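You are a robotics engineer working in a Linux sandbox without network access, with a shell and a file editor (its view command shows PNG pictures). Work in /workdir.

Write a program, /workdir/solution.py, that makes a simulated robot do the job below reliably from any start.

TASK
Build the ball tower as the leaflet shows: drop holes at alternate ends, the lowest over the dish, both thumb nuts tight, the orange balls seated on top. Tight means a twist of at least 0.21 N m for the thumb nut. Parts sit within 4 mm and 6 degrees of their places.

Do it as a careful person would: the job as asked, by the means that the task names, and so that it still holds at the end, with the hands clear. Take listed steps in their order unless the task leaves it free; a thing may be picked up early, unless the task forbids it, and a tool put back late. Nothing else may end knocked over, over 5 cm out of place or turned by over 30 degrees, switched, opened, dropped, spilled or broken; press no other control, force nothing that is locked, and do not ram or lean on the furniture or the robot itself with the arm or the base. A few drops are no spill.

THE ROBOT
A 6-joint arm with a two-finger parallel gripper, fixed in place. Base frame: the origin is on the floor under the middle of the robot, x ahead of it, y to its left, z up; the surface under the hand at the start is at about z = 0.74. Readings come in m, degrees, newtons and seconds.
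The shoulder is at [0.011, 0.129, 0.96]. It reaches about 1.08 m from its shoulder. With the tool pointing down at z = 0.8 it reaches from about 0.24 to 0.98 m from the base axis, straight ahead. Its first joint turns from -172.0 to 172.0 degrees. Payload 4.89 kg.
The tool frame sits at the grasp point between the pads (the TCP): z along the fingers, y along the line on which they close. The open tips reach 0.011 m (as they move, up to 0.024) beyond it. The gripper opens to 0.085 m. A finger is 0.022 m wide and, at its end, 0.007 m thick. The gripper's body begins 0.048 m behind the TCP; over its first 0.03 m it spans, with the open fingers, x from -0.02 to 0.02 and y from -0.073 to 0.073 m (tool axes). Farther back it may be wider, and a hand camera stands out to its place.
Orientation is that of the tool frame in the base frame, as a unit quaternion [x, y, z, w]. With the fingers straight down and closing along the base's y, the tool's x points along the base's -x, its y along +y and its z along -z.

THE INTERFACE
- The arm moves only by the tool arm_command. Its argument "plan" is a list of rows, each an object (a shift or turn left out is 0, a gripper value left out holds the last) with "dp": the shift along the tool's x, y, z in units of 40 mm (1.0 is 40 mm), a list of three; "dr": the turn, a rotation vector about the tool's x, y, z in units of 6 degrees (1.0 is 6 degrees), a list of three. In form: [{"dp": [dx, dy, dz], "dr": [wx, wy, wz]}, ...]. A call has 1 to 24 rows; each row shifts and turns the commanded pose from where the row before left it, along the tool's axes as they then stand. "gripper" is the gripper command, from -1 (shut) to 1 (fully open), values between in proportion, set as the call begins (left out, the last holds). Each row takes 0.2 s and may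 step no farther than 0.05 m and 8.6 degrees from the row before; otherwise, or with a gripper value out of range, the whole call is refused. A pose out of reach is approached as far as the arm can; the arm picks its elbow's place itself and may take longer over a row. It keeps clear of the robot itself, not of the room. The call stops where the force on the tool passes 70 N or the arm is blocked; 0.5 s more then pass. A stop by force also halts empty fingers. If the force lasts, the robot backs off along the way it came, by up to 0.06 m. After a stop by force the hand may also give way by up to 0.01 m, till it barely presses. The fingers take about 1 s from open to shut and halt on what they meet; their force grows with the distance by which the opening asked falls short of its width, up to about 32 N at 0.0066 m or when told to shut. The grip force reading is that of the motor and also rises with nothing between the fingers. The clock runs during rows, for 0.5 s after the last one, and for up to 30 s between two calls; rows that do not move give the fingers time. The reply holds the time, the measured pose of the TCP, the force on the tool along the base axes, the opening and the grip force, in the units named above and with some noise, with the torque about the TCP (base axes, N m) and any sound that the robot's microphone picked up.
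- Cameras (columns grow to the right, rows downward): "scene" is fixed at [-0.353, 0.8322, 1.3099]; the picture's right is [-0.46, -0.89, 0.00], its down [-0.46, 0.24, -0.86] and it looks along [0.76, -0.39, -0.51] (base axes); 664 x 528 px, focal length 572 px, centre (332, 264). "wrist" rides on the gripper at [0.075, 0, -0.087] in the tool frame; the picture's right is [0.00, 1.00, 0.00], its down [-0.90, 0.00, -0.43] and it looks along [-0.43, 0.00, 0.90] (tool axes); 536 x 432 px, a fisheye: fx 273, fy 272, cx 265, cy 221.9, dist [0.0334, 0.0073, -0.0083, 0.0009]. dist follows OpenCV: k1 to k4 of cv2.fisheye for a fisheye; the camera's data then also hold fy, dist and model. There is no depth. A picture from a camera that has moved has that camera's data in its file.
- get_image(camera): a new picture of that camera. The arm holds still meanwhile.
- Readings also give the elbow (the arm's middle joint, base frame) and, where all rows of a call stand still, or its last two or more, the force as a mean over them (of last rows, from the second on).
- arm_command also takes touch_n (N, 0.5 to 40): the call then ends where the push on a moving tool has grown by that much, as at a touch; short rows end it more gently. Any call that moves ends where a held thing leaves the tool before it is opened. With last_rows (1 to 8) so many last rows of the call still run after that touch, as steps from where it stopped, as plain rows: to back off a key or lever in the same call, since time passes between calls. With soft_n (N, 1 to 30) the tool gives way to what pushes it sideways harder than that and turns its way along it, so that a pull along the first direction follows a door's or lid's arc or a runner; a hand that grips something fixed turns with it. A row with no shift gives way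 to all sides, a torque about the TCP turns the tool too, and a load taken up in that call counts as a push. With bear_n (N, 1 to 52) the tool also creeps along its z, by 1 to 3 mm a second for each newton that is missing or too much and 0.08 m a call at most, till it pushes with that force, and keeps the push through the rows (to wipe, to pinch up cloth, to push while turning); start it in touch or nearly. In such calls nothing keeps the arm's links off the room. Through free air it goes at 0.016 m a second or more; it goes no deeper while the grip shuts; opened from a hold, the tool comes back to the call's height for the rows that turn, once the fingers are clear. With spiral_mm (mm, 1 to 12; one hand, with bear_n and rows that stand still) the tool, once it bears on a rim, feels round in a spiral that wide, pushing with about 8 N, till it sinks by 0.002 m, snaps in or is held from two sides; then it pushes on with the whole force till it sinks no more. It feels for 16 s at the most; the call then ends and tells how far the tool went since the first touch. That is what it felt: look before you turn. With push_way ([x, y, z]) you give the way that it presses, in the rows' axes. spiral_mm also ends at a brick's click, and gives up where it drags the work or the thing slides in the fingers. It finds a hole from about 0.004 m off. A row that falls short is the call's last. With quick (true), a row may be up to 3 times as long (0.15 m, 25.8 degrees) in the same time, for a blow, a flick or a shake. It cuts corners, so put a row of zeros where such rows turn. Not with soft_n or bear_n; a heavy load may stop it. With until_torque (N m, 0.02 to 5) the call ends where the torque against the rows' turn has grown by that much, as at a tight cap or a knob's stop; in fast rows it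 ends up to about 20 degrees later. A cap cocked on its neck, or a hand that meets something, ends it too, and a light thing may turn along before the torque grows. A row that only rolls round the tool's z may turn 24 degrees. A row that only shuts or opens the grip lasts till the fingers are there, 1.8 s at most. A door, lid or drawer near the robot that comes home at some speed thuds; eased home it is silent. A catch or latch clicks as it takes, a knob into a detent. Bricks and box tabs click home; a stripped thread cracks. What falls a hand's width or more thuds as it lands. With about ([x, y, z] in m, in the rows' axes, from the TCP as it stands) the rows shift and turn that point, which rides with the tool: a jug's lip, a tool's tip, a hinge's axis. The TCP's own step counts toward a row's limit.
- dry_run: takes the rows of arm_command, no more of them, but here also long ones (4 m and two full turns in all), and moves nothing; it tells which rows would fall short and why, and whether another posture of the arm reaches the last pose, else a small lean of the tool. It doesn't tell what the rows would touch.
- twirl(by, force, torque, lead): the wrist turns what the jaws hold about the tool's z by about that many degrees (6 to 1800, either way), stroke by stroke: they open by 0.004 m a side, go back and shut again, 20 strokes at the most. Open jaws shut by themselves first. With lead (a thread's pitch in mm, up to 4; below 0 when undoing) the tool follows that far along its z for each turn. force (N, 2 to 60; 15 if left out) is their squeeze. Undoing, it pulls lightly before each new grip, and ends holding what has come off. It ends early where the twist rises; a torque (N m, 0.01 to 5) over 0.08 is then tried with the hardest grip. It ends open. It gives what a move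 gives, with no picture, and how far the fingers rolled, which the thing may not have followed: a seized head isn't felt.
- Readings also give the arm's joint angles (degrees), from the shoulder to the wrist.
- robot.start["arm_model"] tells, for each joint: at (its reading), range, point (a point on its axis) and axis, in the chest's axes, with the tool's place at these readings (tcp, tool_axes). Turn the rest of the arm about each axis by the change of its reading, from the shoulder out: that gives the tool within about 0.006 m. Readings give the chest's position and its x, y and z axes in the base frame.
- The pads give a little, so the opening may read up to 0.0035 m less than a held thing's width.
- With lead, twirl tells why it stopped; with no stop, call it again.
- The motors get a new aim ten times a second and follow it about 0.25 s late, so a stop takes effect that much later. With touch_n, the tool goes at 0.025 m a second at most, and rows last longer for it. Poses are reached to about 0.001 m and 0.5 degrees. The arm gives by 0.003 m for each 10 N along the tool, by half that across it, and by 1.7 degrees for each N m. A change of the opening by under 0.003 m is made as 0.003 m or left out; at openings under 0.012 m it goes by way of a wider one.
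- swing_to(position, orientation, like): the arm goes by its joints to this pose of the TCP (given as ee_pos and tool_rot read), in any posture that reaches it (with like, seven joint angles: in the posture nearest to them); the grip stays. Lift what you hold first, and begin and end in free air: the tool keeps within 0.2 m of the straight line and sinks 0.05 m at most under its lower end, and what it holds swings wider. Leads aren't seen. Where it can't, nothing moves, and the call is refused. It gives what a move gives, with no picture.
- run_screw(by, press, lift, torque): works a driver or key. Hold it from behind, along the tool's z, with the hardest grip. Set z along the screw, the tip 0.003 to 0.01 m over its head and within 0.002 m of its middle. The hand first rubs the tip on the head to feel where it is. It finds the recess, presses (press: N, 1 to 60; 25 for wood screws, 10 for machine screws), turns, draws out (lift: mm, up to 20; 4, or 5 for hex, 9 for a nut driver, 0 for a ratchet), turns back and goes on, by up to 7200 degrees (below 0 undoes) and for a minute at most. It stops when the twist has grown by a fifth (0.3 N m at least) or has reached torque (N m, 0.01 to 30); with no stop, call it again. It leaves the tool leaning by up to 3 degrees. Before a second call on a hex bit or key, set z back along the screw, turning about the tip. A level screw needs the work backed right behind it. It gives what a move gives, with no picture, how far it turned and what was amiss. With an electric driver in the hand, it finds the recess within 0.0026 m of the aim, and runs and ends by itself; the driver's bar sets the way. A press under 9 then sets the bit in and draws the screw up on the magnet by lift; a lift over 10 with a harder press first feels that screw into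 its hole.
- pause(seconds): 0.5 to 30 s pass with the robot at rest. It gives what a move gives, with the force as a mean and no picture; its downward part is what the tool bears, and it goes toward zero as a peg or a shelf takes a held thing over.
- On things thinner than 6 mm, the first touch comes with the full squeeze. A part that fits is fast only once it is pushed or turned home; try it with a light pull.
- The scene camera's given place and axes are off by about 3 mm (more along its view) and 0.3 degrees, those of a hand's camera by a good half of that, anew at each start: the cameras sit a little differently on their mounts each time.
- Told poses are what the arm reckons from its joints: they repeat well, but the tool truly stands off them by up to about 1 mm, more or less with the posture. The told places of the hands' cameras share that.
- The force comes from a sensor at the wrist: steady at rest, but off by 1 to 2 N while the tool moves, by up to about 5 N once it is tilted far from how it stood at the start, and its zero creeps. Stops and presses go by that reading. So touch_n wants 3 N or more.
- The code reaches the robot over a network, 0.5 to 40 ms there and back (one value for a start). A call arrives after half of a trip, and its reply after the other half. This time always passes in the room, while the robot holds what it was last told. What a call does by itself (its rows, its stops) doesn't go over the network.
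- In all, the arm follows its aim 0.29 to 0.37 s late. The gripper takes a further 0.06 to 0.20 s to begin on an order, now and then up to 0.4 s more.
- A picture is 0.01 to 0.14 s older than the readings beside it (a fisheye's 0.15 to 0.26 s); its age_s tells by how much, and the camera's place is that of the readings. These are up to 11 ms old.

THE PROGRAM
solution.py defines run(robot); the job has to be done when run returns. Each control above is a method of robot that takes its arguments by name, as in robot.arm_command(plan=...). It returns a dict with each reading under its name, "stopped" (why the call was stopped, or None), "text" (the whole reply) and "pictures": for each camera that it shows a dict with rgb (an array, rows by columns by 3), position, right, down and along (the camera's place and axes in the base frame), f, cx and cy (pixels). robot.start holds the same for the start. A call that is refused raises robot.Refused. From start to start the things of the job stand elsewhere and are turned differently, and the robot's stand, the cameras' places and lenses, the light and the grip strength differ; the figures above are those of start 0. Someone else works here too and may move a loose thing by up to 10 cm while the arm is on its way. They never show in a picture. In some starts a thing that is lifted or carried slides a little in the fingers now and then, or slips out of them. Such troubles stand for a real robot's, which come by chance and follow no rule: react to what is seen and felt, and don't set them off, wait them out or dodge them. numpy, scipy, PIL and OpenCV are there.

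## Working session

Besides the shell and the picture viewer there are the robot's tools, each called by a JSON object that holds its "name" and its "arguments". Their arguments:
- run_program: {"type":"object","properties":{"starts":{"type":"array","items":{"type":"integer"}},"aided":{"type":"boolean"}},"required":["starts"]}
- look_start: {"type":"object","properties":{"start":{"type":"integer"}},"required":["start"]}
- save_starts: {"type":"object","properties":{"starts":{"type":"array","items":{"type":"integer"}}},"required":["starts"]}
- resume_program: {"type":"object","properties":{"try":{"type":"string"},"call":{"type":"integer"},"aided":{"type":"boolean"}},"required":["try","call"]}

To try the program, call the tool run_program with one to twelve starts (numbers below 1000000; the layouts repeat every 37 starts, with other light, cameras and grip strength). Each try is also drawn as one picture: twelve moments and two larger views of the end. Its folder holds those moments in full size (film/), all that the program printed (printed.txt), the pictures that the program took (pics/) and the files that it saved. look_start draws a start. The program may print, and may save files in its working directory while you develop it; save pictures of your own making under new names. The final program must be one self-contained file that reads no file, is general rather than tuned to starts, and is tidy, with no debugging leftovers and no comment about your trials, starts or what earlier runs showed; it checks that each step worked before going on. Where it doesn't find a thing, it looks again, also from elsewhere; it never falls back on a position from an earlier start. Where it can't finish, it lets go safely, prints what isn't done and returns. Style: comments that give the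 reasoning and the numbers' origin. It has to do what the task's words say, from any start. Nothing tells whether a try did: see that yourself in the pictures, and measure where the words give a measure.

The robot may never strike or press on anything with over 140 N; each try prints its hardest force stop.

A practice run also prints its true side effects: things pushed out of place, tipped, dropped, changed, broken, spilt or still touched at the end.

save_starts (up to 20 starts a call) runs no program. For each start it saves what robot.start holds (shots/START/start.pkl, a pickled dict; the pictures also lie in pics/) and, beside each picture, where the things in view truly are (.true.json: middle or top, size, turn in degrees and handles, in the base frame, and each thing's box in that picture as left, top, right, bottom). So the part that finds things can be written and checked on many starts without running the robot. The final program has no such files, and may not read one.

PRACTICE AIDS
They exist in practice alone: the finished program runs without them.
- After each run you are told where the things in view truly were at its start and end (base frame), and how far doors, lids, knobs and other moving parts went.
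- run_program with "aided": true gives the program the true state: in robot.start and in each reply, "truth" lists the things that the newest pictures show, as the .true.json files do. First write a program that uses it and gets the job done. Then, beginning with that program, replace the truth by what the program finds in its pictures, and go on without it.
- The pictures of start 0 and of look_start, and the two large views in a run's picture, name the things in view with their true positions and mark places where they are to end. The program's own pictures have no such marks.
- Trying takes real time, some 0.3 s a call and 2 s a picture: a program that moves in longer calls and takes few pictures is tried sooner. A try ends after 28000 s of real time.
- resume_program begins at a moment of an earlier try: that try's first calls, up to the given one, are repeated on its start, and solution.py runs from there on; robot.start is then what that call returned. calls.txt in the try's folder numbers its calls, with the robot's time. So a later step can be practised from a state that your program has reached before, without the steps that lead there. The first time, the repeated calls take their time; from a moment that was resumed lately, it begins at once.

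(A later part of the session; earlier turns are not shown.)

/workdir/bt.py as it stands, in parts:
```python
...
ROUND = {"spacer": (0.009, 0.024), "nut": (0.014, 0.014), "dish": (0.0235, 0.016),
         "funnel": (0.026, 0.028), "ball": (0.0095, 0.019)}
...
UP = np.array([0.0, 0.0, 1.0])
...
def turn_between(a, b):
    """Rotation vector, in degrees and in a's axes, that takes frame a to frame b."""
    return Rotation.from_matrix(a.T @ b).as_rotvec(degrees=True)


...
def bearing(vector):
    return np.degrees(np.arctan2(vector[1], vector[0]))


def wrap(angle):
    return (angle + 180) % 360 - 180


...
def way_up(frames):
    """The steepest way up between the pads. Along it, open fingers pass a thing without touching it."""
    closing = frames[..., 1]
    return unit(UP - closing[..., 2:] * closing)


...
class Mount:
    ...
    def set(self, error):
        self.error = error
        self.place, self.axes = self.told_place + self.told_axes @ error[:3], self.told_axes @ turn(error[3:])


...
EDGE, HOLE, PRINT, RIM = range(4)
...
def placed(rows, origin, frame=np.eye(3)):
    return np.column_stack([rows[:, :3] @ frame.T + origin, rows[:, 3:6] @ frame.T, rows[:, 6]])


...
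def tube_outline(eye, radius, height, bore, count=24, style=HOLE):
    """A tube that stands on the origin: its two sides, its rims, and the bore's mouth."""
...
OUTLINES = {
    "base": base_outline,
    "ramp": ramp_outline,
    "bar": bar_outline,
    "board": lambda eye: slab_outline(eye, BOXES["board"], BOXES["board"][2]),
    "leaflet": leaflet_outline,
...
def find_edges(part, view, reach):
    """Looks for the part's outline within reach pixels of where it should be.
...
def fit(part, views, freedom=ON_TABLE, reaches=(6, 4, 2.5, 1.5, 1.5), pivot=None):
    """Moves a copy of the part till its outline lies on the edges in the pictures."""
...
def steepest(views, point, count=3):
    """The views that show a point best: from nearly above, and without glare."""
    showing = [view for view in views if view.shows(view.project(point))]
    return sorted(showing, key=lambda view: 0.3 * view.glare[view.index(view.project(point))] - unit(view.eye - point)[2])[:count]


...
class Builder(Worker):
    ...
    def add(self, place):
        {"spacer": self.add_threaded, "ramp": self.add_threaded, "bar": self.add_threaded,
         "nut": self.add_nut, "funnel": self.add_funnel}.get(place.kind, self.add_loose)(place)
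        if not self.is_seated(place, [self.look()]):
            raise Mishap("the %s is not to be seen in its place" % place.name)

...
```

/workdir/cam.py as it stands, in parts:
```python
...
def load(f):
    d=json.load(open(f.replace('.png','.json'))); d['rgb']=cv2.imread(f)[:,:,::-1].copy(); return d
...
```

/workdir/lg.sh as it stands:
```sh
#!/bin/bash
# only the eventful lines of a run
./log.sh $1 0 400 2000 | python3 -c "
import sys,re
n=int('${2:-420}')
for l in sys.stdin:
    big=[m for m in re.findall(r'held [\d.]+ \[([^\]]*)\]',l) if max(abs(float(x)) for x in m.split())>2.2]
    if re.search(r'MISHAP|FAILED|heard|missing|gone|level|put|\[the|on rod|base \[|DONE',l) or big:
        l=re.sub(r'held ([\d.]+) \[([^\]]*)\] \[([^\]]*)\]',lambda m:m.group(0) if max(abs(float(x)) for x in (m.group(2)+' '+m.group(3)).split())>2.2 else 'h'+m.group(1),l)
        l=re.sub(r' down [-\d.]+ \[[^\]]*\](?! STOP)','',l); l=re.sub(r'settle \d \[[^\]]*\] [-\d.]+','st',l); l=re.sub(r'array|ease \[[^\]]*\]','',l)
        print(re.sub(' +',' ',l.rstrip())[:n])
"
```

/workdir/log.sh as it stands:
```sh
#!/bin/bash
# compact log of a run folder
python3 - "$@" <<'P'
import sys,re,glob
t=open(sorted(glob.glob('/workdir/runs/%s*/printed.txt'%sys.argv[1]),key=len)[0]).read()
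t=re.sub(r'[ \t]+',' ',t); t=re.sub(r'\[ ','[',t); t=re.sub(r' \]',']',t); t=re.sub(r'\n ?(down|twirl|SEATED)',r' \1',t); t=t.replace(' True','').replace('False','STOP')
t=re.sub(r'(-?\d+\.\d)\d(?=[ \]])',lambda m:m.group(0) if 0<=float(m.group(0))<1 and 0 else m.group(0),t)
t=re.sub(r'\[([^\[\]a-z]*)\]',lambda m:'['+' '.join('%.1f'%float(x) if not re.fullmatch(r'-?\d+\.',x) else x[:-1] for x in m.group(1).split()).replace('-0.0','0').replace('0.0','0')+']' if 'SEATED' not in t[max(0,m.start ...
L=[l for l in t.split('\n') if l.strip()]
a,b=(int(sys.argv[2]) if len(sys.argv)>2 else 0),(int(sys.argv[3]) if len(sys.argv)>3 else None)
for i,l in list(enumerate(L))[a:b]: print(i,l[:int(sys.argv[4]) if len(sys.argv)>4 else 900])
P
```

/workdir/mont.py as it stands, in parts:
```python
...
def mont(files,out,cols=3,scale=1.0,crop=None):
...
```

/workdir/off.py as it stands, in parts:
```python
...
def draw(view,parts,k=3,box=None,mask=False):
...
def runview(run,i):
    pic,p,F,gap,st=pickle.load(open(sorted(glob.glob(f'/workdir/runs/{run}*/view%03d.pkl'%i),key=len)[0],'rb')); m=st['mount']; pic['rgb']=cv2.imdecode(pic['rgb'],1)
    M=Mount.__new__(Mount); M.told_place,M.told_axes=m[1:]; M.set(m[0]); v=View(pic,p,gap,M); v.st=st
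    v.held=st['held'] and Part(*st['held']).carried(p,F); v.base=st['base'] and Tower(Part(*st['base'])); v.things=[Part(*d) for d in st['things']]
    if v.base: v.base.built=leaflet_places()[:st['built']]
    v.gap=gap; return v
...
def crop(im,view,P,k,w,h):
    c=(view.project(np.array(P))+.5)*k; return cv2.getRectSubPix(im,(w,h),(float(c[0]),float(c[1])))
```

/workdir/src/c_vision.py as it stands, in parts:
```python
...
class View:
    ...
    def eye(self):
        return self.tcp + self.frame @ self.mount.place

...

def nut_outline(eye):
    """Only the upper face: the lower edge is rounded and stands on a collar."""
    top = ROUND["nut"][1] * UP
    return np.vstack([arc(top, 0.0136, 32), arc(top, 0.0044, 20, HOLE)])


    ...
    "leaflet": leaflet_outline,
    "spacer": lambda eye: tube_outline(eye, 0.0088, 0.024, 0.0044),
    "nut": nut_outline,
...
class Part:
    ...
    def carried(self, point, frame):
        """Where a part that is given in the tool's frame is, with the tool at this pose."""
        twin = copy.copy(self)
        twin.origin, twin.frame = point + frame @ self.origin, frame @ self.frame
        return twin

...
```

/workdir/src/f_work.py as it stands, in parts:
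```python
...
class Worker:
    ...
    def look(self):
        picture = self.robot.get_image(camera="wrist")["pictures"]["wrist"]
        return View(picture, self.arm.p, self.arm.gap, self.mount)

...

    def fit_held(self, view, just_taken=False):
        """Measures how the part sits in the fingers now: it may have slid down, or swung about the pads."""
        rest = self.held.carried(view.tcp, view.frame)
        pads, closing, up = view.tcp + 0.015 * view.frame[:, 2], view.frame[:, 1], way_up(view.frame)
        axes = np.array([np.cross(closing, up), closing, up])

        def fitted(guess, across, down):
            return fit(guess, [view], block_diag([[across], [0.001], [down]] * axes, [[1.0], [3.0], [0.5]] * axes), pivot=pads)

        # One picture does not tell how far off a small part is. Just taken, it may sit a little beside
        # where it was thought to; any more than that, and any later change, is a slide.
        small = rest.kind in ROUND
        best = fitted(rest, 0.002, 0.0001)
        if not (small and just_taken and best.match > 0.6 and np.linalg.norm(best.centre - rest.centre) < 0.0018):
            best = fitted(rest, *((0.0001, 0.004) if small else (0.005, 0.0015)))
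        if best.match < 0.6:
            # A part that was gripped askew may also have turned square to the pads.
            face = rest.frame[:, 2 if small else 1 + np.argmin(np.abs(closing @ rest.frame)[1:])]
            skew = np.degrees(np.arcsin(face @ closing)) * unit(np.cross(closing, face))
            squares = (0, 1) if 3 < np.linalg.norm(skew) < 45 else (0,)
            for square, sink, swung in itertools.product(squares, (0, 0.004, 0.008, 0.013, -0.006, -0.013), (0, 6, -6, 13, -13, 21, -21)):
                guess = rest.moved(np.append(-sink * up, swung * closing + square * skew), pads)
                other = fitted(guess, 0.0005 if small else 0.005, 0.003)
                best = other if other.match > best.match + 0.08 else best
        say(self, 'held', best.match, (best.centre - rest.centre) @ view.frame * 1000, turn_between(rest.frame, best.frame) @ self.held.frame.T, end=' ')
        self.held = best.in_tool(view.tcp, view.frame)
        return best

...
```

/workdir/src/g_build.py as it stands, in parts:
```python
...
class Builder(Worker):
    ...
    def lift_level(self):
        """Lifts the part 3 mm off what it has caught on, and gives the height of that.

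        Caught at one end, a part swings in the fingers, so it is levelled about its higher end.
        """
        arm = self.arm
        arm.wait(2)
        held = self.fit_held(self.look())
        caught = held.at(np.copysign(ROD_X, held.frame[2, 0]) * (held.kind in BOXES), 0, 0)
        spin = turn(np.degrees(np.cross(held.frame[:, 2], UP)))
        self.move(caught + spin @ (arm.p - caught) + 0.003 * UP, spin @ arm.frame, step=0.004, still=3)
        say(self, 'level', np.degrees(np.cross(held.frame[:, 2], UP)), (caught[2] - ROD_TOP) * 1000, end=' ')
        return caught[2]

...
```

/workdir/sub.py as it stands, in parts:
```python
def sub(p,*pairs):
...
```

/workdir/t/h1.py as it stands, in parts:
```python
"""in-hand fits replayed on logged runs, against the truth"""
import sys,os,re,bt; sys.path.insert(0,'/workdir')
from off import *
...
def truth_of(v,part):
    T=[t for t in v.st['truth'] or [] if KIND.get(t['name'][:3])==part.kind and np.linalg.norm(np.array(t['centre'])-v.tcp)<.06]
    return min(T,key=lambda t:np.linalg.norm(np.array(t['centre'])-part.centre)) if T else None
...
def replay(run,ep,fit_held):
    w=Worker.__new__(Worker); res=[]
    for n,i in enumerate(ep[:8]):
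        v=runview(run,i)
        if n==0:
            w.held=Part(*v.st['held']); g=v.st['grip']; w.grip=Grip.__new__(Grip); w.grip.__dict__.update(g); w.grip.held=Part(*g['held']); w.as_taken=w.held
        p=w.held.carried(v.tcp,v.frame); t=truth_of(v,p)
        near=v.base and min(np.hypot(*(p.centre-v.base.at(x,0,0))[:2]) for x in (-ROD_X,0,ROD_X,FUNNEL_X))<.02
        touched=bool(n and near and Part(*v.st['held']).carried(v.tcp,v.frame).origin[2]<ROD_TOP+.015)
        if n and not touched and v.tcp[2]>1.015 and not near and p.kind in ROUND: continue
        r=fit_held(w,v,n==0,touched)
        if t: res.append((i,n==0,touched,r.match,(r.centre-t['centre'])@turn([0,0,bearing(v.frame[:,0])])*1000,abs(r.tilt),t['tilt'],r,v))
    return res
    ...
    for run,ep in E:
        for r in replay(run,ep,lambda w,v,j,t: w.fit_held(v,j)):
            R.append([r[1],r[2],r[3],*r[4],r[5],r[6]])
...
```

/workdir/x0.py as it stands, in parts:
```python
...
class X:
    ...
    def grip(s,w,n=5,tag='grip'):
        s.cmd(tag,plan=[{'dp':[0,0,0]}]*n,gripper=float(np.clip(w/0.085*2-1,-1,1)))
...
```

```bash
cd /workdir
cat > /tmp/a.py <<'P'
import sys; sys.path.insert(0,'/workdir'); sys.path.insert(0,'/workdir/t')
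from h1 import *
E=pickle.load(open('/tmp/eps_spacer.pkl','rb')); ims=[]; seen=set()
for run,ep in E:
    if run in seen or len(ep)<2: continue
    v=runview(run,ep[0])
    if v.held.lying or abs(v.frame[2,0])>.02: continue
    seen.add(run)
    for i in ep[:2]:
        v=runview(run,i); im=crop(draw(v,[],6),v,v.held.centre,6,260,400); cv2.putText(im,run[-7:]+' %d'%i,(5,20),0,.6,(255,0,255),2); ims.append(im)
mont(ims[:21],'v/a.png',7)
P
python3 /tmp/a.py
```

```text
(no output)
```

View /workdir/v/a.png

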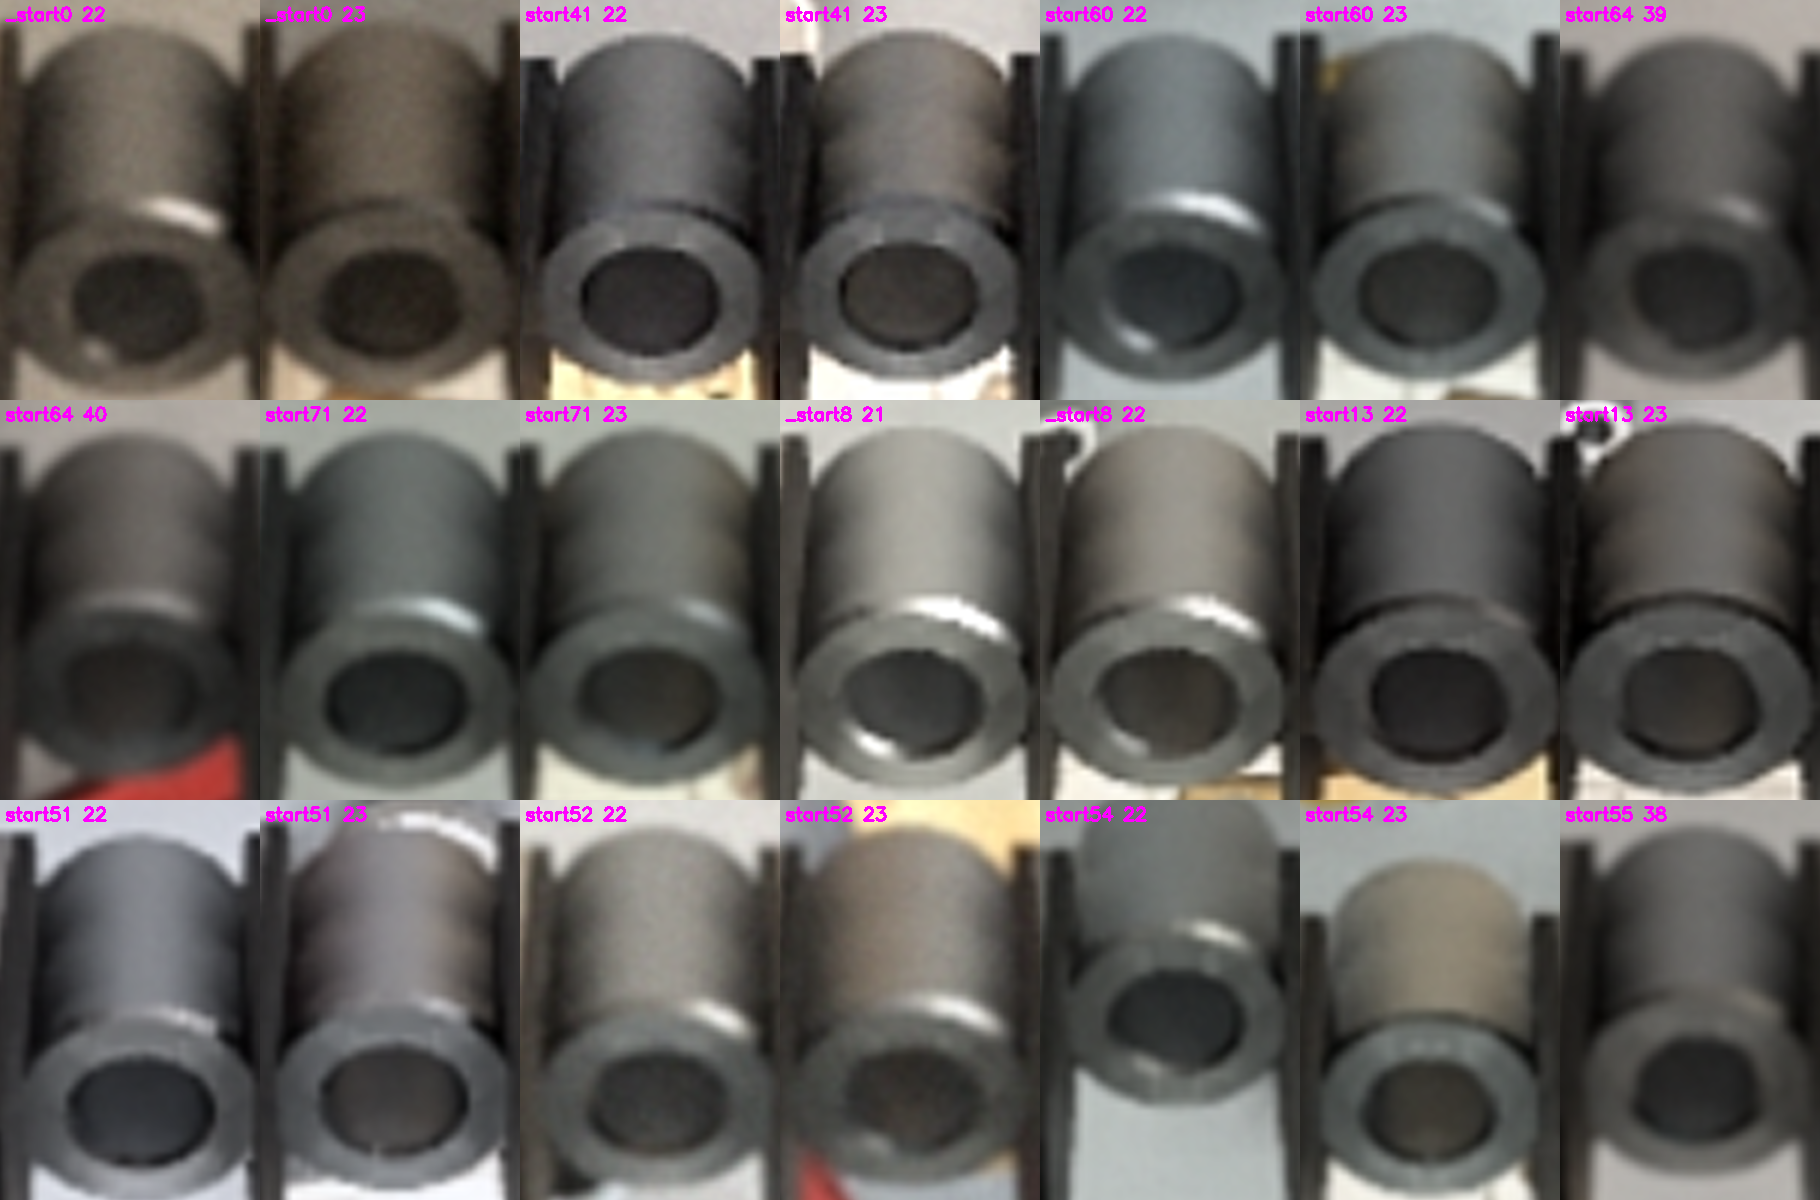

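```bash
cd /workdir; cat > /tmp/a.py <<'P'
import sys; sys.path.insert(0,'/workdir'); sys.path.insert(0,'/workdir/t')
from h1 import *
E=pickle.load(open('/tmp/eps_spacer.pkl','rb')); D=[]
for run,ep in E:
    v=runview(run,ep[0])
    if v.held.lying: continue
    t=truth_of(v,v.held)
    if t and np.linalg.norm(v.held.centre-t['centre'])<.0025: D.append(v)
print(len(D))
def model(r,c,b,zb):
    def f(eye):
        rows=placed(tube_outline(eye-c*UP,r,.024-2*c,b),c*UP); rows[rows[:,6]==HOLE,2]=zb; return rows
    return f
def ev(r,c,b,zb,detail=False):
    bt.OUTLINES['spacer']=model(r/1e3,c/1e3,b/1e3,zb/1e3); R=[]; H=[]
    for v in D[::2]:
        cl,up=v.frame[:,1],way_up(v.frame); ax=np.array([np.cross(cl,up),cl,up])
        p=fit(v.held,[v],block_diag([[.002],[.001],[.0001]]*ax,[[1.],[3.],[.5]]*ax),pivot=v.tcp+.015*v.frame[:,2])
        R.append([p.match,(turn_between(v.held.frame,p.frame)@v.held.frame.T@cl),*((p.centre-v.held.centre)@v.frame*1000)[:2]])
        if detail:
            e=find_edges(p,v,1.5); eye=(v.eye-p.origin)@p.frame
            for q,o,c_,n in zip(e[0],e[3],e[4],e[1]): H.append([q[2]*1000,np.hypot(*q[:2])*1000,abs(wrap(bearing(q)-bearing(eye))),c_*np.exp(-(o/.9)**2),o,c_])
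    R=np.array(R); print(r,c,b,zb,'match',np.percentile(R[:,0],[5,50]),'swing',np.percentile(R[:,1],[10,50,90]),'xy',np.median(R[:,2:],0),np.std(R[:,2:],0))
    if detail:
        H=np.array(H)
        for name,m in (('bottom',H[:,0]<c+.01),('side',(H[:,0]>c+.01)&(H[:,0]<23.9-c)&(H[:,1]>7)),('top',(H[:,0]>23.9-c)&(H[:,1]>7)),('bore',H[:,1]<7)):
            print(name,[ '%d:%d %.2f %.1f'%(a,k.sum(),H[k,3].mean(),np.average(H[k,4],weights=H[k,5]+1e-6)) for a in range(0,180,30) for k in [m&(H[:,2]>=a)&(H[:,2]<a+30)] if k.any()])
ev(8.8,0,4.4,24,True)
for a in [(9,.8,4.4,24),(9,.8,4.8,23.8),(9,1,4.8,23.5),(8.9,.7,4.8,23.8),(9,.6,4.8,23.8),(9,.8,5.1,24)]: ev(*a)
ev(9,.8,4.8,23.8,True)
P
python3 /tmp/a.py
```

```text
112
8.8 0 4.4 24 match [0.38 0.54] swing [-2.39 -1.87  0.31] xy [-0.35  0.42] [0.38 0.21]
bottom ['0:224 0.83 -0.1', '30:194 0.91 -0.1']
side []
top ['0:224 0.63 -0.1', '30:103 0.48 -0.1', '120:158 0.79 -0.3', '150:222 0.73 -0.3']
bore ['0:149 0.75 0.2', '30:150 0.62 0.6', '60:149 0.37 0.9', '90:149 0.23 0.8', '120:150 0.14 0.9', '150:149 0.19 0.8']
9 0.8 4.4 24 match [0.36 0.48] swing [-1.03 -0.43  0.58] xy [-0.45  0.33] [0.35 0.19]
9 0.8 4.8 23.8 match [0.46 0.62] swing [-0.39 -0.03  0.83] xy [-0.49  0.49] [0.36 0.2 ]
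9 1 4.8 23.5 match [0.46 0.6 ] swing [0.14 0.61 1.46] xy [-0.53  0.47] [0.36 0.2 ]
8.9 0.7 4.8 23.8 match [0.47 0.62] swing [-0.42 -0.01  1.39] xy [-0.46  0.48] [0.35 0.2 ]
9 0.6 4.8 23.8 match [0.47 0.62] swing [-0.83 -0.38  0.57] xy [-0.49  0.5 ] [0.36 0.21]
9 0.8 5.1 24 match [0.56 0.73] swing [-0.17  0.15  0.64] xy [-0.47  0.5 ] [0.37 0.21]
9 0.8 4.8 23.8 match [0.46 0.62] swing [-0.39 -0.03  0.83] xy [-0.49  0.49] [0.36 0.2 ]
bottom ['0:224 0.81 0.1', '30:179 0.93 -0.0']
side []
top ['0:224 0.59 -0.2', '30:100 0.41 -0.0', '120:152 0.86 -0.0', '150:224 0.83 0.0']
bore ['0:149 0.83 0.3', '30:150 0.71 0.4', '60:149 0.66 0.4', '90:149 0.51 0.5', '120:150 0.39 0.7', '150:149 0.41 0.6']
```

```bash
cd /workdir; python3 - <<'P'
s=open('/tmp/a.py').read().split("ev(8.8,0,4.4,24,True)")[0]
open('/tmp/a.py','w').write(s+"""
for a in [(9,.8,5.3,24),(9,.7,5.2,24),(8.9,.6,5.2,24),(9,.7,5.2,24.2),(9,.7,5.1,24.2)]: ev(*a)
ev(9,.7,5.2,24,True)
# the same sizes, seen from the hover and from the survey's height
def hover(r,c,b,zb):
    bt.OUTLINES['spacer']=model(r/1e3,c/1e3,b/1e3,zb/1e3); R=[]
    for run,ep in E[::2]:
        v=runview(run,ep[0]-1); h=runview(run,ep[0])
        if h.held.lying: continue
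        p=min([p for p in v.things if p.kind=='spacer'],key=lambda p:np.hypot(*(p.centre-v.tcp)[:2])); q=fit(p,[v])
        far=[runview(run,i) for i in range(0,13)]; S=steepest(far,p.centre); 
        for s in S: s.mount=v.mount
        f=fit(p,S); R.append([q.match,f.match,*((q.centre-f.centre)@v.frame*1000)[:2]])
    R=np.array(R); print(r,c,b,zb,'hover',np.percentile(R[:,0],[5,50]),'survey',np.percentile(R[:,1],[5,50]),np.median(R[:,2:],0))
for a in [(8.8,0,4.4,24),(9,.7,5.2,24),(8.9,.6,5.1,24),(8.9,.6,4.8,24)]: hover(*a)
""")
P
python3 /tmp/a.py
```

```text
112
9 0.8 5.3 24 match [0.53 0.68] swing [0.06 0.4  0.96] xy [-0.5   0.49] [0.38 0.22]
9 0.7 5.2 24 match [0.55 0.71] swing [-0.24  0.11  0.71] xy [-0.48  0.51] [0.38 0.22]
8.9 0.6 5.2 24 match [0.56 0.7 ] swing [-0.26  0.15  1.24] xy [-0.44  0.49] [0.38 0.22]
9 0.7 5.2 24.2 match [0.56 0.7 ] swing [-0.45 -0.13  0.47] xy [-0.45  0.51] [0.38 0.22]
9 0.7 5.1 24.2 match [0.55 0.73] swing [-0.55 -0.25  0.29] xy [-0.44  0.5 ] [0.38 0.21]
9 0.7 5.2 24 match [0.55 0.71] swing [-0.24  0.11  0.71] xy [-0.48  0.51] [0.38 0.22]
bottom ['0:224 0.84 0.0', '30:180 0.92 -0.1']
side []
top ['0:224 0.57 0.1', '30:101 0.42 0.1', '120:151 0.87 -0.2', '150:224 0.84 -0.0']
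bore ['0:149 0.87 -0.2', '30:150 0.87 -0.2', '60:138 0.68 -0.4', '90:144 0.69 -0.2', '120:150 0.82 -0.1', '150:149 0.77 -0.1']
8.8 0 4.4 24 hover [0.5  0.61] survey [0.75 0.85] [0.12 0.48]
9 0.7 5.2 24 hover [0.38 0.52] survey [0.64 0.73] [-0.07  0.37]
8.9 0.6 5.1 24 hover [0.41 0.56] survey [0.66 0.74] [0.01 0.37]
8.9 0.6 4.8 24 hover [0.5  0.63] survey [0.7  0.79] [-0.    0.43]
```

```bash
cd /workdir; python3 - <<'P'
from sub import sub
sub('src/c_vision.py',
('''def nut_outline(eye):
''','''def spacer_outline(eye):
    """Its chamfers gleam like its face, except in the fingers, where they mirror the dark hand."""
    if np.linalg.norm(eye) > 0.165:
        return tube_outline(eye, 0.0088, 0.024, 0.0044)
    chamfer = 0.0007 * UP
    rows = placed(tube_outline(eye - chamfer, 0.009, 0.0226, 0.0051), chamfer)
    rows[rows[:, 6] == HOLE, 2] = 0.024 * (eye[2] > 0)
    return rows


def nut_outline(eye):
'''),
('''    "spacer": lambda eye: tube_outline(eye, 0.0088, 0.024, 0.0044),''','''    "spacer": spacer_outline,'''))
sub('src/f_work.py',
('''    def fit_held(self, view, just_taken=False):
        """Measures how the part sits in the fingers now: it may have slid down, or swung about the pads."""
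''','''    def fit_held(self, view, just_taken=False, caught=False):
        """Measures how the part sits in the fingers now: it may have slid down, or swung about the pads."""
'''),
('''        def fitted(guess, across, down):
            return fit(guess, [view], block_diag([[across], [0.001], [down]] * axes, [[1.0], [3.0], [0.5]] * axes), pivot=pads)
''','''        # A small part that was taken upright hangs in balance, so it only swings when it is pushed.
        small = rest.kind in ROUND
        swings = caught or not small or self.grip.part.lying

        def fitted(guess, across, down):
            turns = [[1.0], [3.0 if swings else 0.5], [0.5]] * axes
            return fit(guess, [view], block_diag([[across], [0.001], [down]] * axes, turns), pivot=pads)
'''),
('''        small = rest.kind in ROUND
        best = fitted(rest, 0.002, 0.0001)
''','''        best = fitted(rest, 0.002, 0.0001)
'''),
('''            for square, sink, swung in itertools.product(squares, (0, 0.004, 0.008, 0.013, -0.006, -0.013), (0, 6, -6, 13, -13, 21, -21)):
''','''            angles = (0, 6, -6, 13, -13, 21, -21) if swings else (0,)
            for square, sink, swung in itertools.product(squares, (0, 0.004, 0.008, 0.013, -0.006, -0.013), angles):
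'''))
sub('src/g_build.py',("held = self.fit_held(self.look())","held = self.fit_held(self.look(), caught=True)"))
sub('t/h1.py',("w.as_taken=w.held","w.grip.part=w.held.carried(v.tcp,v.frame)"),("w.fit_held(v,j)","w.fit_held(v,j,t)"),
("KIND.get(t['name'][:3])==part.kind and","KIND.get(t['name'][:3])==part.kind and t['tilt']<170 and"))
P
./build.sh t/dev.py t/e9.py; for k in spacer dish ramp bar ball; do echo == $k; python3 t/h1.py $k 2>&1 | tail -14; done
```

```text
== spacer
116
taken 115 match [0.51 0.62 0.71 0.76] err [-0.39 -0.5  -0.  ] [1.06 0.82 0.64] tilt est [0.11 0.3 ] true [ 0.  0. 90.]
free 111 match [0.49 0.59 0.67 0.73] err [-0.41 -0.49 -0.02] [1.11 0.7  0.73] tilt est [1.97 2.58] true [ 2.  3. 21.]
touched 11 match [0.45 0.61 0.68 0.74] err [-0.41 -0.79 -0.57] [0.88 0.47 0.85] tilt est [6.82 7.99] true [ 6.  8. 10.]
== dish
16
taken 16 match [0.41 0.45 0.55 0.62] err [-0.17 -0.49  0.38] [0.9  0.86 0.87] tilt est [0.26 0.46] true [0. 0. 0.]
free 14 match [0.54 0.6  0.64 0.68] err [-0.33 -0.48  0.21] [1.04 0.81 0.93] tilt est [0.65 1.59] true [1. 2. 3.]
== ramp
63
043_start64 88.0 0.0 0.0 0.69 [-0.01 -1.04  3.78] 0.05 1.0
taken 58 match [0.7  0.74 0.77 0.8 ] err [-0.2  -0.4   0.08] [1.25 0.93 0.68] tilt est [0.07 0.19] true [0. 0. 1.]
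free 108 match [0.68 0.72 0.75 0.8 ] err [-0.22 -0.54 -0.  ] [1.24 0.8  0.83] tilt est [0.12 0.29] true [0. 1. 4.]
touched 9 match [0.64 0.67 0.75 0.77] err [-0.84 -0.83 -0.54] [0.89 0.95 0.96] tilt est [0.19 0.32] true [4.  4.2 5. ]
== bar
27
taken 15 match [0.56 0.6  0.63 0.65] err [-0.11 -0.2   0.45] [0.95 0.86 0.67] tilt est [ 0.05 40.47] true [ 0.  41.4 90. ]
free 18 match [0.57 0.6  0.64 0.65] err [-0.42 -0.52  0.49] [1.21 0.65 0.87] tilt est [0.09 0.18] true [0. 1. 1.]
touched 1 match [0.7 0.7 0.7 0.7] err [0.25 0.1  0.43] [0. 0. 0.] tilt est [0.13 0.13] true [0. 0. 0.]
== ball
17
050_start52 108.0 1.0 0.0 0.63 [-0.3  -0.04  0.49] 0.14 7.0
050_start52 109.0 0.0 0.0 0.61 [-0.02 -0.27  0.47] 0.05 7.0
taken 8 match [0.48 0.62 0.67 0.71] err [-0.34 -0.34  0.25] [0.76 0.53 0.32] tilt est [0.1  0.12] true [0.5 4.9 7. ]
free 8 match [0.52 0.59 0.64 0.72] err [-0.4  -0.38  0.24] [0.66 0.69 0.45] tilt est [ 0.26 16.24] true [ 3. 16. 23.]
```

```bash
cd /workdir; for s in 13 52 54 55 56 57 58; do ./log.sh 050_start$s 0 400 330 | grep -E 'take (nut|funnel)' | sed -E 's/^[0-9]+ //; s/low [0-9]+ [0-9]+//; s/settle [0-9] \[[^]]*\] [-0-9.]+/st/'; done | cut -c1-250
```

```text
take nut 0 [0 0] 0.77 [0.7 -0.3] gap 27.6 33.3 held 0.49 [0.1 0.6 -0.3] [0.1 1.3 0]  held 0.49 [-0.1 0 0.6] [0 -3.5 -0] sight 0.82 [0.8 0.7] 0.61 st  down -0.24 [0 -0.1 0.6] STOP  twirl 1060.0 4.42 None  twirl 900.0 2.12 None  twirl 203.0 1.12 the tw
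take nut 0 [20 0] 0.64 [0.8 -0.1] gap 27.6 31.1 held 0.66 [-2.6 0.2 1.3] [0 -15.8 0]  put -1.48 | t1344 c563 v137
take nut 0 [0 0] 0.64 [0.3 3.5] gap 27.1 33.0 held 0.52 [-0.2 0.4 0.4] [0.1 -3.5 -0]  held 0.56 [0 0.1 0.1] [0.1 0.3 0] sight 0.85 [-0.1 0.1] 0.33 st  down 0.89 [-0.3 0.3 0.5] STOP  twirl 1050.0 3.12 None  twirl 900.0 0.32 None  twirl 228.0 -0.68 the
take funnel 0 [0 0] 0.83 [0.6 0.1] gap 50.4 30.0 held 0.7 [-0.6 0.5 0] [0.2 -0.7 0]  held 0.62 [0 -0.1 0] [0.3 0 -0] sight 0.85 [0.3 0.5] st  down -0.37 [0 0.3 4.3]  SEATED funnel 0.77/0.3 | t1661 c644 v153
take nut 0 [0 0] 0.68 [0.3 0.4] gap 27.5 16.9 held 0.5 [0 0.4 0.1] [0 -0.5 0]  held 0.61 [0.4 0.1 -0.3] [0.1 5.7 0] sight 0.55 [-0.8 0.2] 0.51 st  down 0.07 [0.1 0.3 0.3] STOP  twirl 1060.0 5.02 None  twirl 900.0 2.72 None  twirl 485.0 2.02 None  twi
take nut 0 [30 0] 0.81 [0.3 0.3] gap 27.2 18.0 held 0.61 [-1.0 0.2 -0.3] [-0.5 -6.6 -0.3]  put 0.19 | t1202 c457 v98
take nut 0 [0 0] 0.7 [-0.7 -0.2] gap 26.7 19.8 held 0.54 [0 0.6 0.1] [0.2 -0.2 -0]  held 0.61 [-0.1 -0.1 0.3] [0 -1.3 -0] sight 0.75 [0.1 -0.3] 0.56 st  down -0.62 [0 0.4 0.8] STOP  twirl 1050.0 2.62 None  twirl 900.0 0.22 None  twirl 721.0 0.02 None
take funnel 0 [6 0] 0.73 [0.2 0.2] gap 52.0 17.5 held 0.72 [-0.4 0.4 0] [0.1 -0.6 0]  held 0.55 [0 0 0.1] [-0.1 0.5 0] sight 0.73 [-0.4 0.2] st  down -0.81 [0.4 0.2 0.6] STOP  SEATED funnel 0.81/0.2 | t1655 c544 v114
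take nut 0 [30 0] 0.69 [0.3 1.2] gap 28.1 24.9 held 0.58 [-2.8 0.8 1.4] [0 -16.9 0]  put -1.5 | t949 c457 v105
take nut 0 [0 0] 0.64 [-1.7 -2.9] gap 28.1 24.6 held 0.49 [0 0.2 0.2] [-0.3 0 -0]  held 0.42 [0.1 0.1 0] [-0.2 1.1 0] sight 0.78 [0.5 -0.1] 0.52 st  down -0.08 [0 -0.9 0.9] STOP  twirl 1060.0 2.42 None  twirl 900.0 -0.68 None  twirl 202.0 -1.58 the t
take nut 0 [20 0] 0.72 [0.1 0.9] gap 27.5 23.4 held 0.67 [-0.9 0.3 1.0] [0.1 -6.3 0]  put -1.06 | t1184 c498 v111
take nut 0 [0 0] 0.77 [-0.8 -0.1] gap 28.1 23.3 held 0.52 [0.1 0.5 -0.2] [0 1.0 -0]  held 0.54 [0 0.2 -0.1] [0.1 0.9 -0] sight 0.71 [-0.4 -0.6] 0.47 st  down 0.13 [0.2 0.1 1.9] STOP  twirl 1050.0 3.62 None  twirl 900.0 0.32 None  twirl 203.0 -0.08 th
take funnel 0 [0 0] 0.74 [0 0.8] gap 51.1 26.8 held 0.53 [0 0.5 -0.6] [0.3 -0.5 0]  held 0.71 [0 0.1 0] [-0.1 -0.1 0] sight 0.69 [-0.5 -0.1] st  down -0.29 [-0.3 -0.8 0.7] STOP  SEATED funnel 0.83/0.3 | t1490 c579 v127
take nut 0 [0 0] 0.8 [-0.2 0.3] gap 27.6 44.3 held 0.53 [0.1 0.9 -0.7] [0.3 1.0 -0]  held 0.57 [-0.2 -0.1 0.3] [0.1 -3.4 -0] sight 0.82 [0.1 0.2] 0.62 st  down -0.06 [-0.4 -0.2 0.7] STOP  twirl 1050.0 3.42 None  twirl 900.0 1.82 None  twirl 208.0 1.5
take nut 0 [10 0] 0.79 [-0.2 0.6] gap 28.0 38.8 held 0.57 [0.2 0.6 0.4] [0.2 5.6 0]  put 0.2 | t1048 c426 v96
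take nut 0 [0 0] 0.8 [1.0 0.1] gap 28.0 39.0 held 0.53 [0.1 0.7 -0.5] [0.4 1.3 -0]  held 0.43 [0 0.2 -0.1] [0.1 1.1 -0] sight 0.82 [-0.1 -0.5] 0.44 st  down 0.63 [-0.1 0.1 0.4] STOP  twirl 1050.0 1.92 None  twirl 910.0 -0.18 None  twirl 202.0 -0.68 t
take funnel 0 [0 0] 0.79 [-0.1 0.4] gap 50.8 43.7 held 0.59 [-0.1 0.6 1.2] [0.2 -1.1 -0]  held 0.68 [0 -0.1 -0.1] [0 0 -0] sight 0.82 [0.3 0.6] st  down -1.39 [0.7 2.1 4.8]  SEATED funnel 0.77/0.7 | t1366 c510 v112
take nut 0 [0 0] 0.76 [-0.3 0.4] gap 27.6 44.1 held 0.61 [-1.4 0.6 0] [0.2 -1.7 -0] held 0.6 [0.1 0 -0.1] [0.4 2.0 0] sight 0.68 [0 0.3] 0.59 st  down 0.27 [-1.4 0.4 0.4] STOP  twirl 1060.0 3.02 None  twirl 900.0 0.22 None  twirl 201.0 0.02 the twist
take nut 0 [20 0] 0.59 [0 0.3] gap 27.6 36.9 held 0.57 [-1.3 0.3 0.9] [0 -6.4 0] put -0.96 | t1065 c433 v96
take nut 0 [0 0] 0.62 [-0.4 -1.4] gap 27.3 44.1 held 0.52 [0.1 -0.1 -0.3] [-0.3 2.2 0]  held 0.65 [-0.2 0.4 0.6] [0 -4.8 0] sight 0.72 [-1.2 0.6] 0.71 st  down -0.26 [0.3 0.2 1.1] STOP  twirl 1050.0 3.02 None  twirl 900.0 1.52 None  twirl 244.0 1.12 
take funnel 0 [6 0] 0.78 [0.1 0.4] gap 51.9 38.6 held 0.43 [0 0.2 -0.3] [0.2 -0.1 0] held 0.55 [0 0.2 -0.1] [-0.3 -0.3 0] sight 0.68 [0.3 0.4] st  down -0.08 [0.4 -0.1 0.5] STOP  SEATED funnel 0.74/0.4 | t1396 c521 v112
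take nut 0 [10 0] 0.73 [0.1 0.6] gap 27.6 32.3 held 0.55 [-0.3 0.7 0.7] [0.2 -2.9 0]  put -0.66 | t771 c369 v79
take nut 0 [0 0] 0.65 [0.2 0.1] gap 27.2 38.5 held 0.51 [0.1 0.4 0.2] [-0.2 1.8 0]  held 0.52 [0 0.3 0.1] [0.1 0.3 -0] sight 0.67 [0 0.2] 0.23 st  down -0.23 [0 -0.5 0.7] STOP  twirl 1050.0 3.02 None  twirl 900.0 1.22 None  twirl 202.0 0.42 the twist
take nut 0 [10 0] 0.76 [0.1 0.1] gap 26.7 31.4 held 0.44 [-0.1 0.6 -0.5] [0.1 -2.1 0]  put 0.7 | t999 c405 v85
take nut 0 [0 0] 0.77 [-0.8 0.1] gap 26.7 38.4 held 0.64 [-0.2 0.8 0] [0.1 -1.2 0] held 0.58 [0 0.1 0] [0.3 -0.3 0] sight 0.76 [-0.1 0.3] 0.6 st  down 9.42 [-0.5 0.2 0.5] STOP held 0.59 [0 -0 -0.2] [0.1 0.4 0] level [0.1 -0.4 0] -1.4  down 13.58 [-0.
take funnel 0 [6 0] 0.8 [-0.5 0] gap 51.7 34.0 held 0.6 [-0.1 0.6 0.4] [0.1 -0.6 0]  held 0.54 [-0 0 -0.1] [0.2 -0.1 0] sight 0.77 [0.1 0.4] st  down -0.36 [0.3 0.1 0.5] STOP  SEATED funnel 0.80/0.4 | t1319 c492 v102
take nut 0 [10 0] 0.75 [-0.4 0.4] gap 27.6 18.3 held 0.6 [0.5 0.7 0.2] [0.3 5.4 0.1] put -0.06 | t1260 c586 v138
take nut 0 [0 0] 0.63 [0.3 -0.4] gap 27.1 18.2 held 0.56 [-0.1 0.7 0.4] [0.2 -1.0 0] held 0.59 [0 0 0.1] [0 -0.7 -0] sight 0.83 [-0.3 0.5] 0.7 st  down -0.24 [-0.4 -0.1 0.8] STOP  twirl 1060.0 1.82 None  twirl 900.0 -0.38 None  twirl 203.0 -1.48 the 
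take nut 0 [10 0] 0.77 [-0.2 0.7] gap 27.6 20.2 held 0.59 [-0.9 0.5 1.1] [-0.1 -5.2 0]  put -1.3 | t1483 c623 v144
take nut 0 [0 0] 0.65 [-1.1 0.1] gap 27.6 18.0 held 0.52 [0 0.7 -0.2] [0.2 -0.4 0]  held 0.59 [0 0.2 0.2] [0.3 -1 0] sight 0.85 [0.2 -0.5] 0.47 st  down 0.18 [-0.2 0.2 0.6] STOP  twirl 1050.0 2.92 None  twirl 900.0 0.12 None  twirl 204.0 0.02 the twi
take funnel 0 [0 0] 0.78 [-0.2 0] gap 51.6 18.0 held 0.68 [-0.1 0.6 0] [0.1 -0.4 -0]  held 0.69 [0 -0.1 0.1] [0.1 0 0] sight 0.88 [-0.6 0.3] st  down -0.38 [0.1 -0.2 0.7] STOP  SEATED funnel 0.82/0.6 | t1794 c705 v160
```

```bash
cd /workdir; for s in 13 52 54 55 56 57 58; do echo "== $s"; ./lg.sh 050_start$s 330 | grep -v '^[0-9]* take [a-z]* 0 .* put '; done
```

```text
== 13
5 MISHAP | t160 c79 v25
6 missing spacer 1 [(([479.73, -186.88, 752.]), 0, 0.88, 157), (([829.46, 2.52, 752.]), 0, 0.56, 0), (([845.66, -14.27, 749.]), 90, 0.58, 0)] | t195 c98 v32
10 missing spacer 1 [(([479.73, -186.88, 752.]), 0, 0.88, 157), (([829.46, 2.52, 752.]), 0, 0.56, 0), (([845.66, -14.27, 749.]), 90, 0.58, 0)] | t264 c128 v44
24 MISHAP | t843 c407 v97
25 missing bar 1 [(([450.76, -836.45, 754.]), 180, 0.82, 131)] | t876 c425 v104
27 take bar 180 [-10 0] 0.74 [-0.1 -0.8] gap 36.0 32.8 h0.6 low 200 0 put 0.96 | t934 c446 v110
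28 missing bar 1 [(([349.43, -665.47, 754.]), 180, 0.85, 324), (([399.7 , -406.5 , 774.56]), 91, 0.42, 257)] | t948 c455 v113
30 take bar 180 [38 0] 0.8 [-0.4 -0.3] gap 36.0 32.4 h0.68 put -4.78 | t1015 c479 v119
32 missing bar 1 [(([321.49, -691.33, 754.]), 0, 0.93, 303), (([400.37, -404.61, 766.76]), 93, 0.41, 256)] | t1038 c492 v122
46 DONE cpu 76
== 52
5 take red 0 [0 0] 0.87 [0.4 -0.7] gap 34.0 18.6 h0.83 held 0.71 [2.1 -0.1 4.3] [0 -5.1 -0.1] h0.84 sight 0.72 [-0.5 0.7] 0.62 st SEATED red 0.78/0.9 | t266 c123 v33
9 MISHAP | t363 c171 v42
10 missing ramp 1 [(([914.9 , 325.53, 747.5]), 0, 0.87, 127)] | t403 c190 v49
20 take bar 0 [-6 0] 0.9 [-0.3 -1.4] gap 36.0 17.9 h0.63 h0.58 h0.59 sight 0.69 [-0.1 0.5] 0.52 st down 3.94 [0 0.2 1.0] STOP held 0.7 [0.6 0 4.5] [0.1 -0.1 0] level [0.1 0.1 -0] -45.57 down -0.48 [0.1 0.2 1.1] STOP SEATED bar 0.66/0.7 | t874 c414 v92
32 DONE cpu 52
== 54
3 take spacer 0 [0 0] 0.62 [-0.4 1.0] gap 16.7 23.6 held 0.6 [-0.5 0.7 9.7] [-0.2 -2.4 0] low 105 145 held 0.57 [0 0 -3.2] [0 -0.5 0] sight 0.73 [0.1 -0.2] 0.59 st down 41.0 [-2.3 -0.5 0.1] STOP h0.44 level [0.5 -0.5 0] -20.23 SEATED spacer 0.78/0.7 | t168 c84 v25
9 MISHAP | t373 c185 v43
10 missing ramp 1 [(([536.49, 188.95, 747.5]), 180, 0.87, 208)] | t414 c205 v50
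18 take blue 0 [0 0] 0.84 [-0.8 0.1] gap 34.0 25.6 h0.78 low 249 163 [heard: thud] LOST at [0.5 0.3 1.0] Trying again, since the blue is not in the fingers.
19 MISHAP | t759 c369 v82
20 missing ramp 1 [(([545.39, 317.28, 747.5]), 0, 0.89, 303)] | t796 c387 v89
23 take bar 0 [0 0] 0.81 [-0.3 -0.2] gap 36.0 23.9 h0.6 low 396 164 h0.65 held 0.61 [0.3 0.1 3.1] [0 0 0.1] sight 0.8 [0.1 0.1] 0.82 st down 1.79 [-0.4 0.4 0.7] STOP SEATED bar 0.74/0.5 | t922 c444 v103
36 DONE cpu 54
== 55
2 MISHAP | t78 c40 v17
3 missing dish 1 [(([272.36, 805.75, 748.]), 0, 0.95, 33), (([657.04, 983.89, 763.5]), 90, 0.46, 19), (([679.62, 1005.11, 748.]), 0, 0.51, 4)] | t115 c59 v24
15 take green 0 [0 0] 0.73 [0.7 -0.2] gap 34.0 40.7 h0.75 low 132 169 h0.78 h0.75 sight 0.68 [-0.1 -0.1] 0.66 st down 75.61 [-0.4 -0.4 -2.8] STOP held 0.67 [-0.1 0 -0.6] [0 -3.1 -0.1] level [-2.5 1.8 0] -17.21 SEATED green 0.77/0.3 | t624 c298 v72
31 DONE cpu 44
== 56
5 take red 0 [0 0] 0.84 [-0.6 -0.2] gap 33.9 41.1 h0.7 low 112 180 h0.71 h0.72 sight 0.81 [-0 -0.4] 0.7 st down 57.98 [0.2 -0.1 -0.7] STOP h0.71 level [0.3 0.1 -0] -118.66 SEATED red 0.73/0.9 | t278 c133 v34
14 MISHAP | t620 c299 v65
15 missing spacer 1 [(([133.09, 699.66, 752.]), 0, 0.83, 2), (([103.67, 790.82, 749.]), 90, 0.52, 2), (([59.97, 755.72, 749.]), 90, 0.47, 2)] | t656 c318 v72
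31 DONE cpu 44
== 57
19 take nut 0 [0 0] 0.77 [-0.8 0.1] gap 26.7 38.4 h0.64 h0.58 sight 0.76 [-0.1 0.3] 0.6 st down 9.42 [-0.5 0.2 0.5] STOP h0.59 level [0.1 -0.4 0] -1.4 down 0.38 [-1.7 -0.4 0.6] STOP twirl 1050.0 2.22 None twirl 900.0 0.12 None twirl 208.0 -0.78 the twist at the wrist rose to the torque asked for SEATED nut 0.58/1.5 | t1212 c436 
28 DONE cpu 41
== 58
5 MISHAP | t171 c84 v26
6 missing spacer 1 [(([426.92, 318.54, 749.]), 90, 0.92, 120)] | t206 c102 v33
9 take red 0 [6 0] 0.89 [0.6 -0.4] gap 34.1 19.0 h0.8 low 242 111 h0.76 h0.75 sight 0.84 [0.3 -0.7] 0.87 st down 151.25 [0.8 0.1 0.6] STOP held 0.77 [-0.2 -0.1 -0.5] [0 -3.3 0.1] level [2.3 2.3 -0] -19.14 down 81.38 [0.7 -0.2 0.3] STOP held 0.8 [-0.3 -0 -0.6] [-0.1 -3.0 -0.1] level [2.0 2.2 -0] -89.45 SEATED red 0.80/0.4 | t379 
17 take spacer 90 [52 0] 0.9541168 [2 0] gap 16.3 16.2 h0.6 low 20 0 put -0.21 | t731 c351 v80
19 take blue 0 [6 0] 0.84 [0.5 -0.5] gap 34.1 20.2 h0.78 h0.78 h0.77 sight 0.84 [-0.4 -0.2] 0.8 st down 34.83 [-2.2 0.1 1.2] STOP held 0.77 [-0.1 -0.1 -0.5] [0 -3.4 -0.2] level [-2.4 -2.6 0] -18.0 SEATED blue 0.78/0.3 | t843 c408 v90
21 MISHAP | t868 c419 v92
22 missing bar 1 [(([970.52, 419.28, 758.]), 90, 0.77, 85)] | t901 c437 v99
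24 take bar 90 [-20 9] 0.57 [0.8 -0.1] gap 7.9 20.7 held 0.69 [-0.6 2.3 0.2] [-8.7 0.5 3.5] put -0.21 | t968 c461 v105
25 missing bar 1 [(([730.04, 251.01, 754.]), 180, 0.87, 323)] | t981 c470 v108
28 MISHAP | t1027 c486 v112
29 missing bar 1 [(([728.99, 251.35, 754.]), 180, 0.86, 321), (([602.96, 462.88, 781.93]), -92, 0.39, 341)] | t1062 c504 v119
31 take bar 180 [-38 0] 0.77 [0.5 -0.1] gap 36.0 18.5 h0.66 put -3.83 | t1119 c526 v124
33 missing bar 1 [(([714.75, 227.54, 754.]), 0, 0.94, 297)] | t1143 c539 v127
35 take bar 0 [0 0] 0.82 [0.5 0.2] gap 35.5 18.0 h0.59 low 108 247 held 0.6 [-0.2 0.1 5.1] [-0.1 0.5 0] h0.63 sight 0.72 [-0.3 -0] 0.75 st SEATED bar 0.65/0.2 | t1228 c572 v136
48 DONE cpu 97
```

```bash
cd /workdir; ./log.sh 050_start52 0 400 900 | grep -E 'take nut' | sed 's/.*STOP//' | cut -c1-420; ./log.sh 050_start58 0 400 900 | grep -E 'take nut' | sed 's/.*STOP//' | cut -c1-420; ./log.sh 050_start13 23 24; ./log.sh 050_start58 20 21;  ./log.sh 050_start58 27 28; ./log.sh 050_start54 8 9; ./log.sh 050_start52 8 9; ./log.sh 050_start58 4 5; ./log.sh 050_start13 4 12 300
```

```text
  twirl 1060.0 5.02 None  twirl 900.0 2.72 None  twirl 485.0 2.02 None  twirl 246.0 2.12 the twist at the wrist rose to the torque asked for  SEATED nut 0.63/0.5 | t1165 c441 v96
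22 take nut 0 [30 0] 0.81 [0.3 0.3] gap 27.2 18.0 held 0.61 [-1.0 0.2 -0.3] [-0.5 -6.6 -0.3] low 206 113 put 0.19 | t1202 c457 v98
  twirl 1050.0 2.62 None  twirl 900.0 0.22 None  twirl 721.0 0.02 None  twirl 701.0 -0.38 None  twirl 19.0 -0.38 the twist at the wrist rose to the torque asked for  SEATED nut 0.60/1.1 | t1536 c485 v102
36 take nut 0 [10 0] 0.75 [-0.4 0.4] gap 27.6 18.3 held 0.6 [0.5 0.7 0.2] [0.3 5.4 0.1] put -0.06 | t1260 c586 v138
  twirl 1060.0 1.82 None  twirl 900.0 -0.38 None  twirl 203.0 -1.48 the twist at the wrist rose to the torque asked for  SEATED nut 0.63/0.4 | t1456 c610 v142
38 take nut 0 [10 0] 0.77 [-0.2 0.7] gap 27.6 20.2 held 0.59 [-0.9 0.5 1.1] [-0.1 -5.2 0] low 233 44 put -1.3 | t1483 c623 v144
  twirl 1050.0 2.92 None  twirl 900.0 0.12 None  twirl 204.0 0.02 the twist at the wrist rose to the torque asked for  SEATED nut 0.62/0.9 | t1681 c648 v148
23 take bar 0 [0 0] 0.78 [-0.3 -0.5] gap 35.5 32.5 LOST at [0.4 -0.8 0.8] Trying again, since the bar is not in the fingers.
20 take bar 0 [-19 18] 0.89 [0.7 -0.2] gap 36.5 18.4 held 0.84 [0.8 0.4 -0.8] [-0.1 0.1 0.1] LOST at [0.9 0.5 1.0] Trying again, since the bar is not in the fingers.
27 take bar 180 [-38 0] 0.78 [0 0.2] gap 36.0 19.2 LOST at [0.6 0.2 0.8] Trying again, since the bar is not in the fingers.
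8 take yellow 0 [6 0] 0.89 [-0.2 0.1] gap 34.0 25.5 LOST at [0.5 0.2 0.8] Trying again, since the yellow is not in the fingers.
8 take yellow 0 [12 0] 0.89 [0.3 -0.3] gap 34.0 18.8 LOST at [0.9 0.3 0.8] Trying again, since the yellow is not in the fingers.
4 take spacer 0 [0 0] 0.61 [-0.3 -0.1] gap 17.5 18.0 held 0.55 [0 0.6 -0.3] [0 -2.5 0] low 274 120 LOST at [0.5 0.3 0.8] Trying again, since the spacer is not in the fingers.
4 take spacer 0 [0 0] 0.03 [0.5 -3.2] Trying again, since the spacer is not where it was.
5 MISHAP | t160 c79 v25
6 missing spacer 1 [(array([479.73, -186.88, 752.]), 0, 0.88, 157), (array([829.46, 2.52, 752.]), 0, 0.56, 0), (array([845.66, -14.27, 749.]), 90, 0.58, 0)] | t195 c98 v32
7 inspect spacer [479.7 -186.9 752] 0 0.88 4 -> None | t216 c107 v36
8 inspect spacer [829.5 2.5 752] 0 0.56 4 -> None | t249 c120 v40
9 inspect spacer [845.7 -14.3 749] 90 0.5756753 4 -> (array([840.96, -11.57, 749.]), 90, -0.47) | t264 c128 v44
10 missing spacer 1 [(array([479.73, -186.88, 752.]), 0, 0.88, 157), (array([829.46, 2.52, 752.]), 0, 0.56, 0), (array([845.66, -14.27, 749.]), 90, 0.58, 0)] | t264 c128 v44
11 inspect spacer [479.7 -186.9 752] 0 0.88 4 -> (array([479.53, -186.93, 752.]), 0, 0.51) | t296 c139 v48
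```

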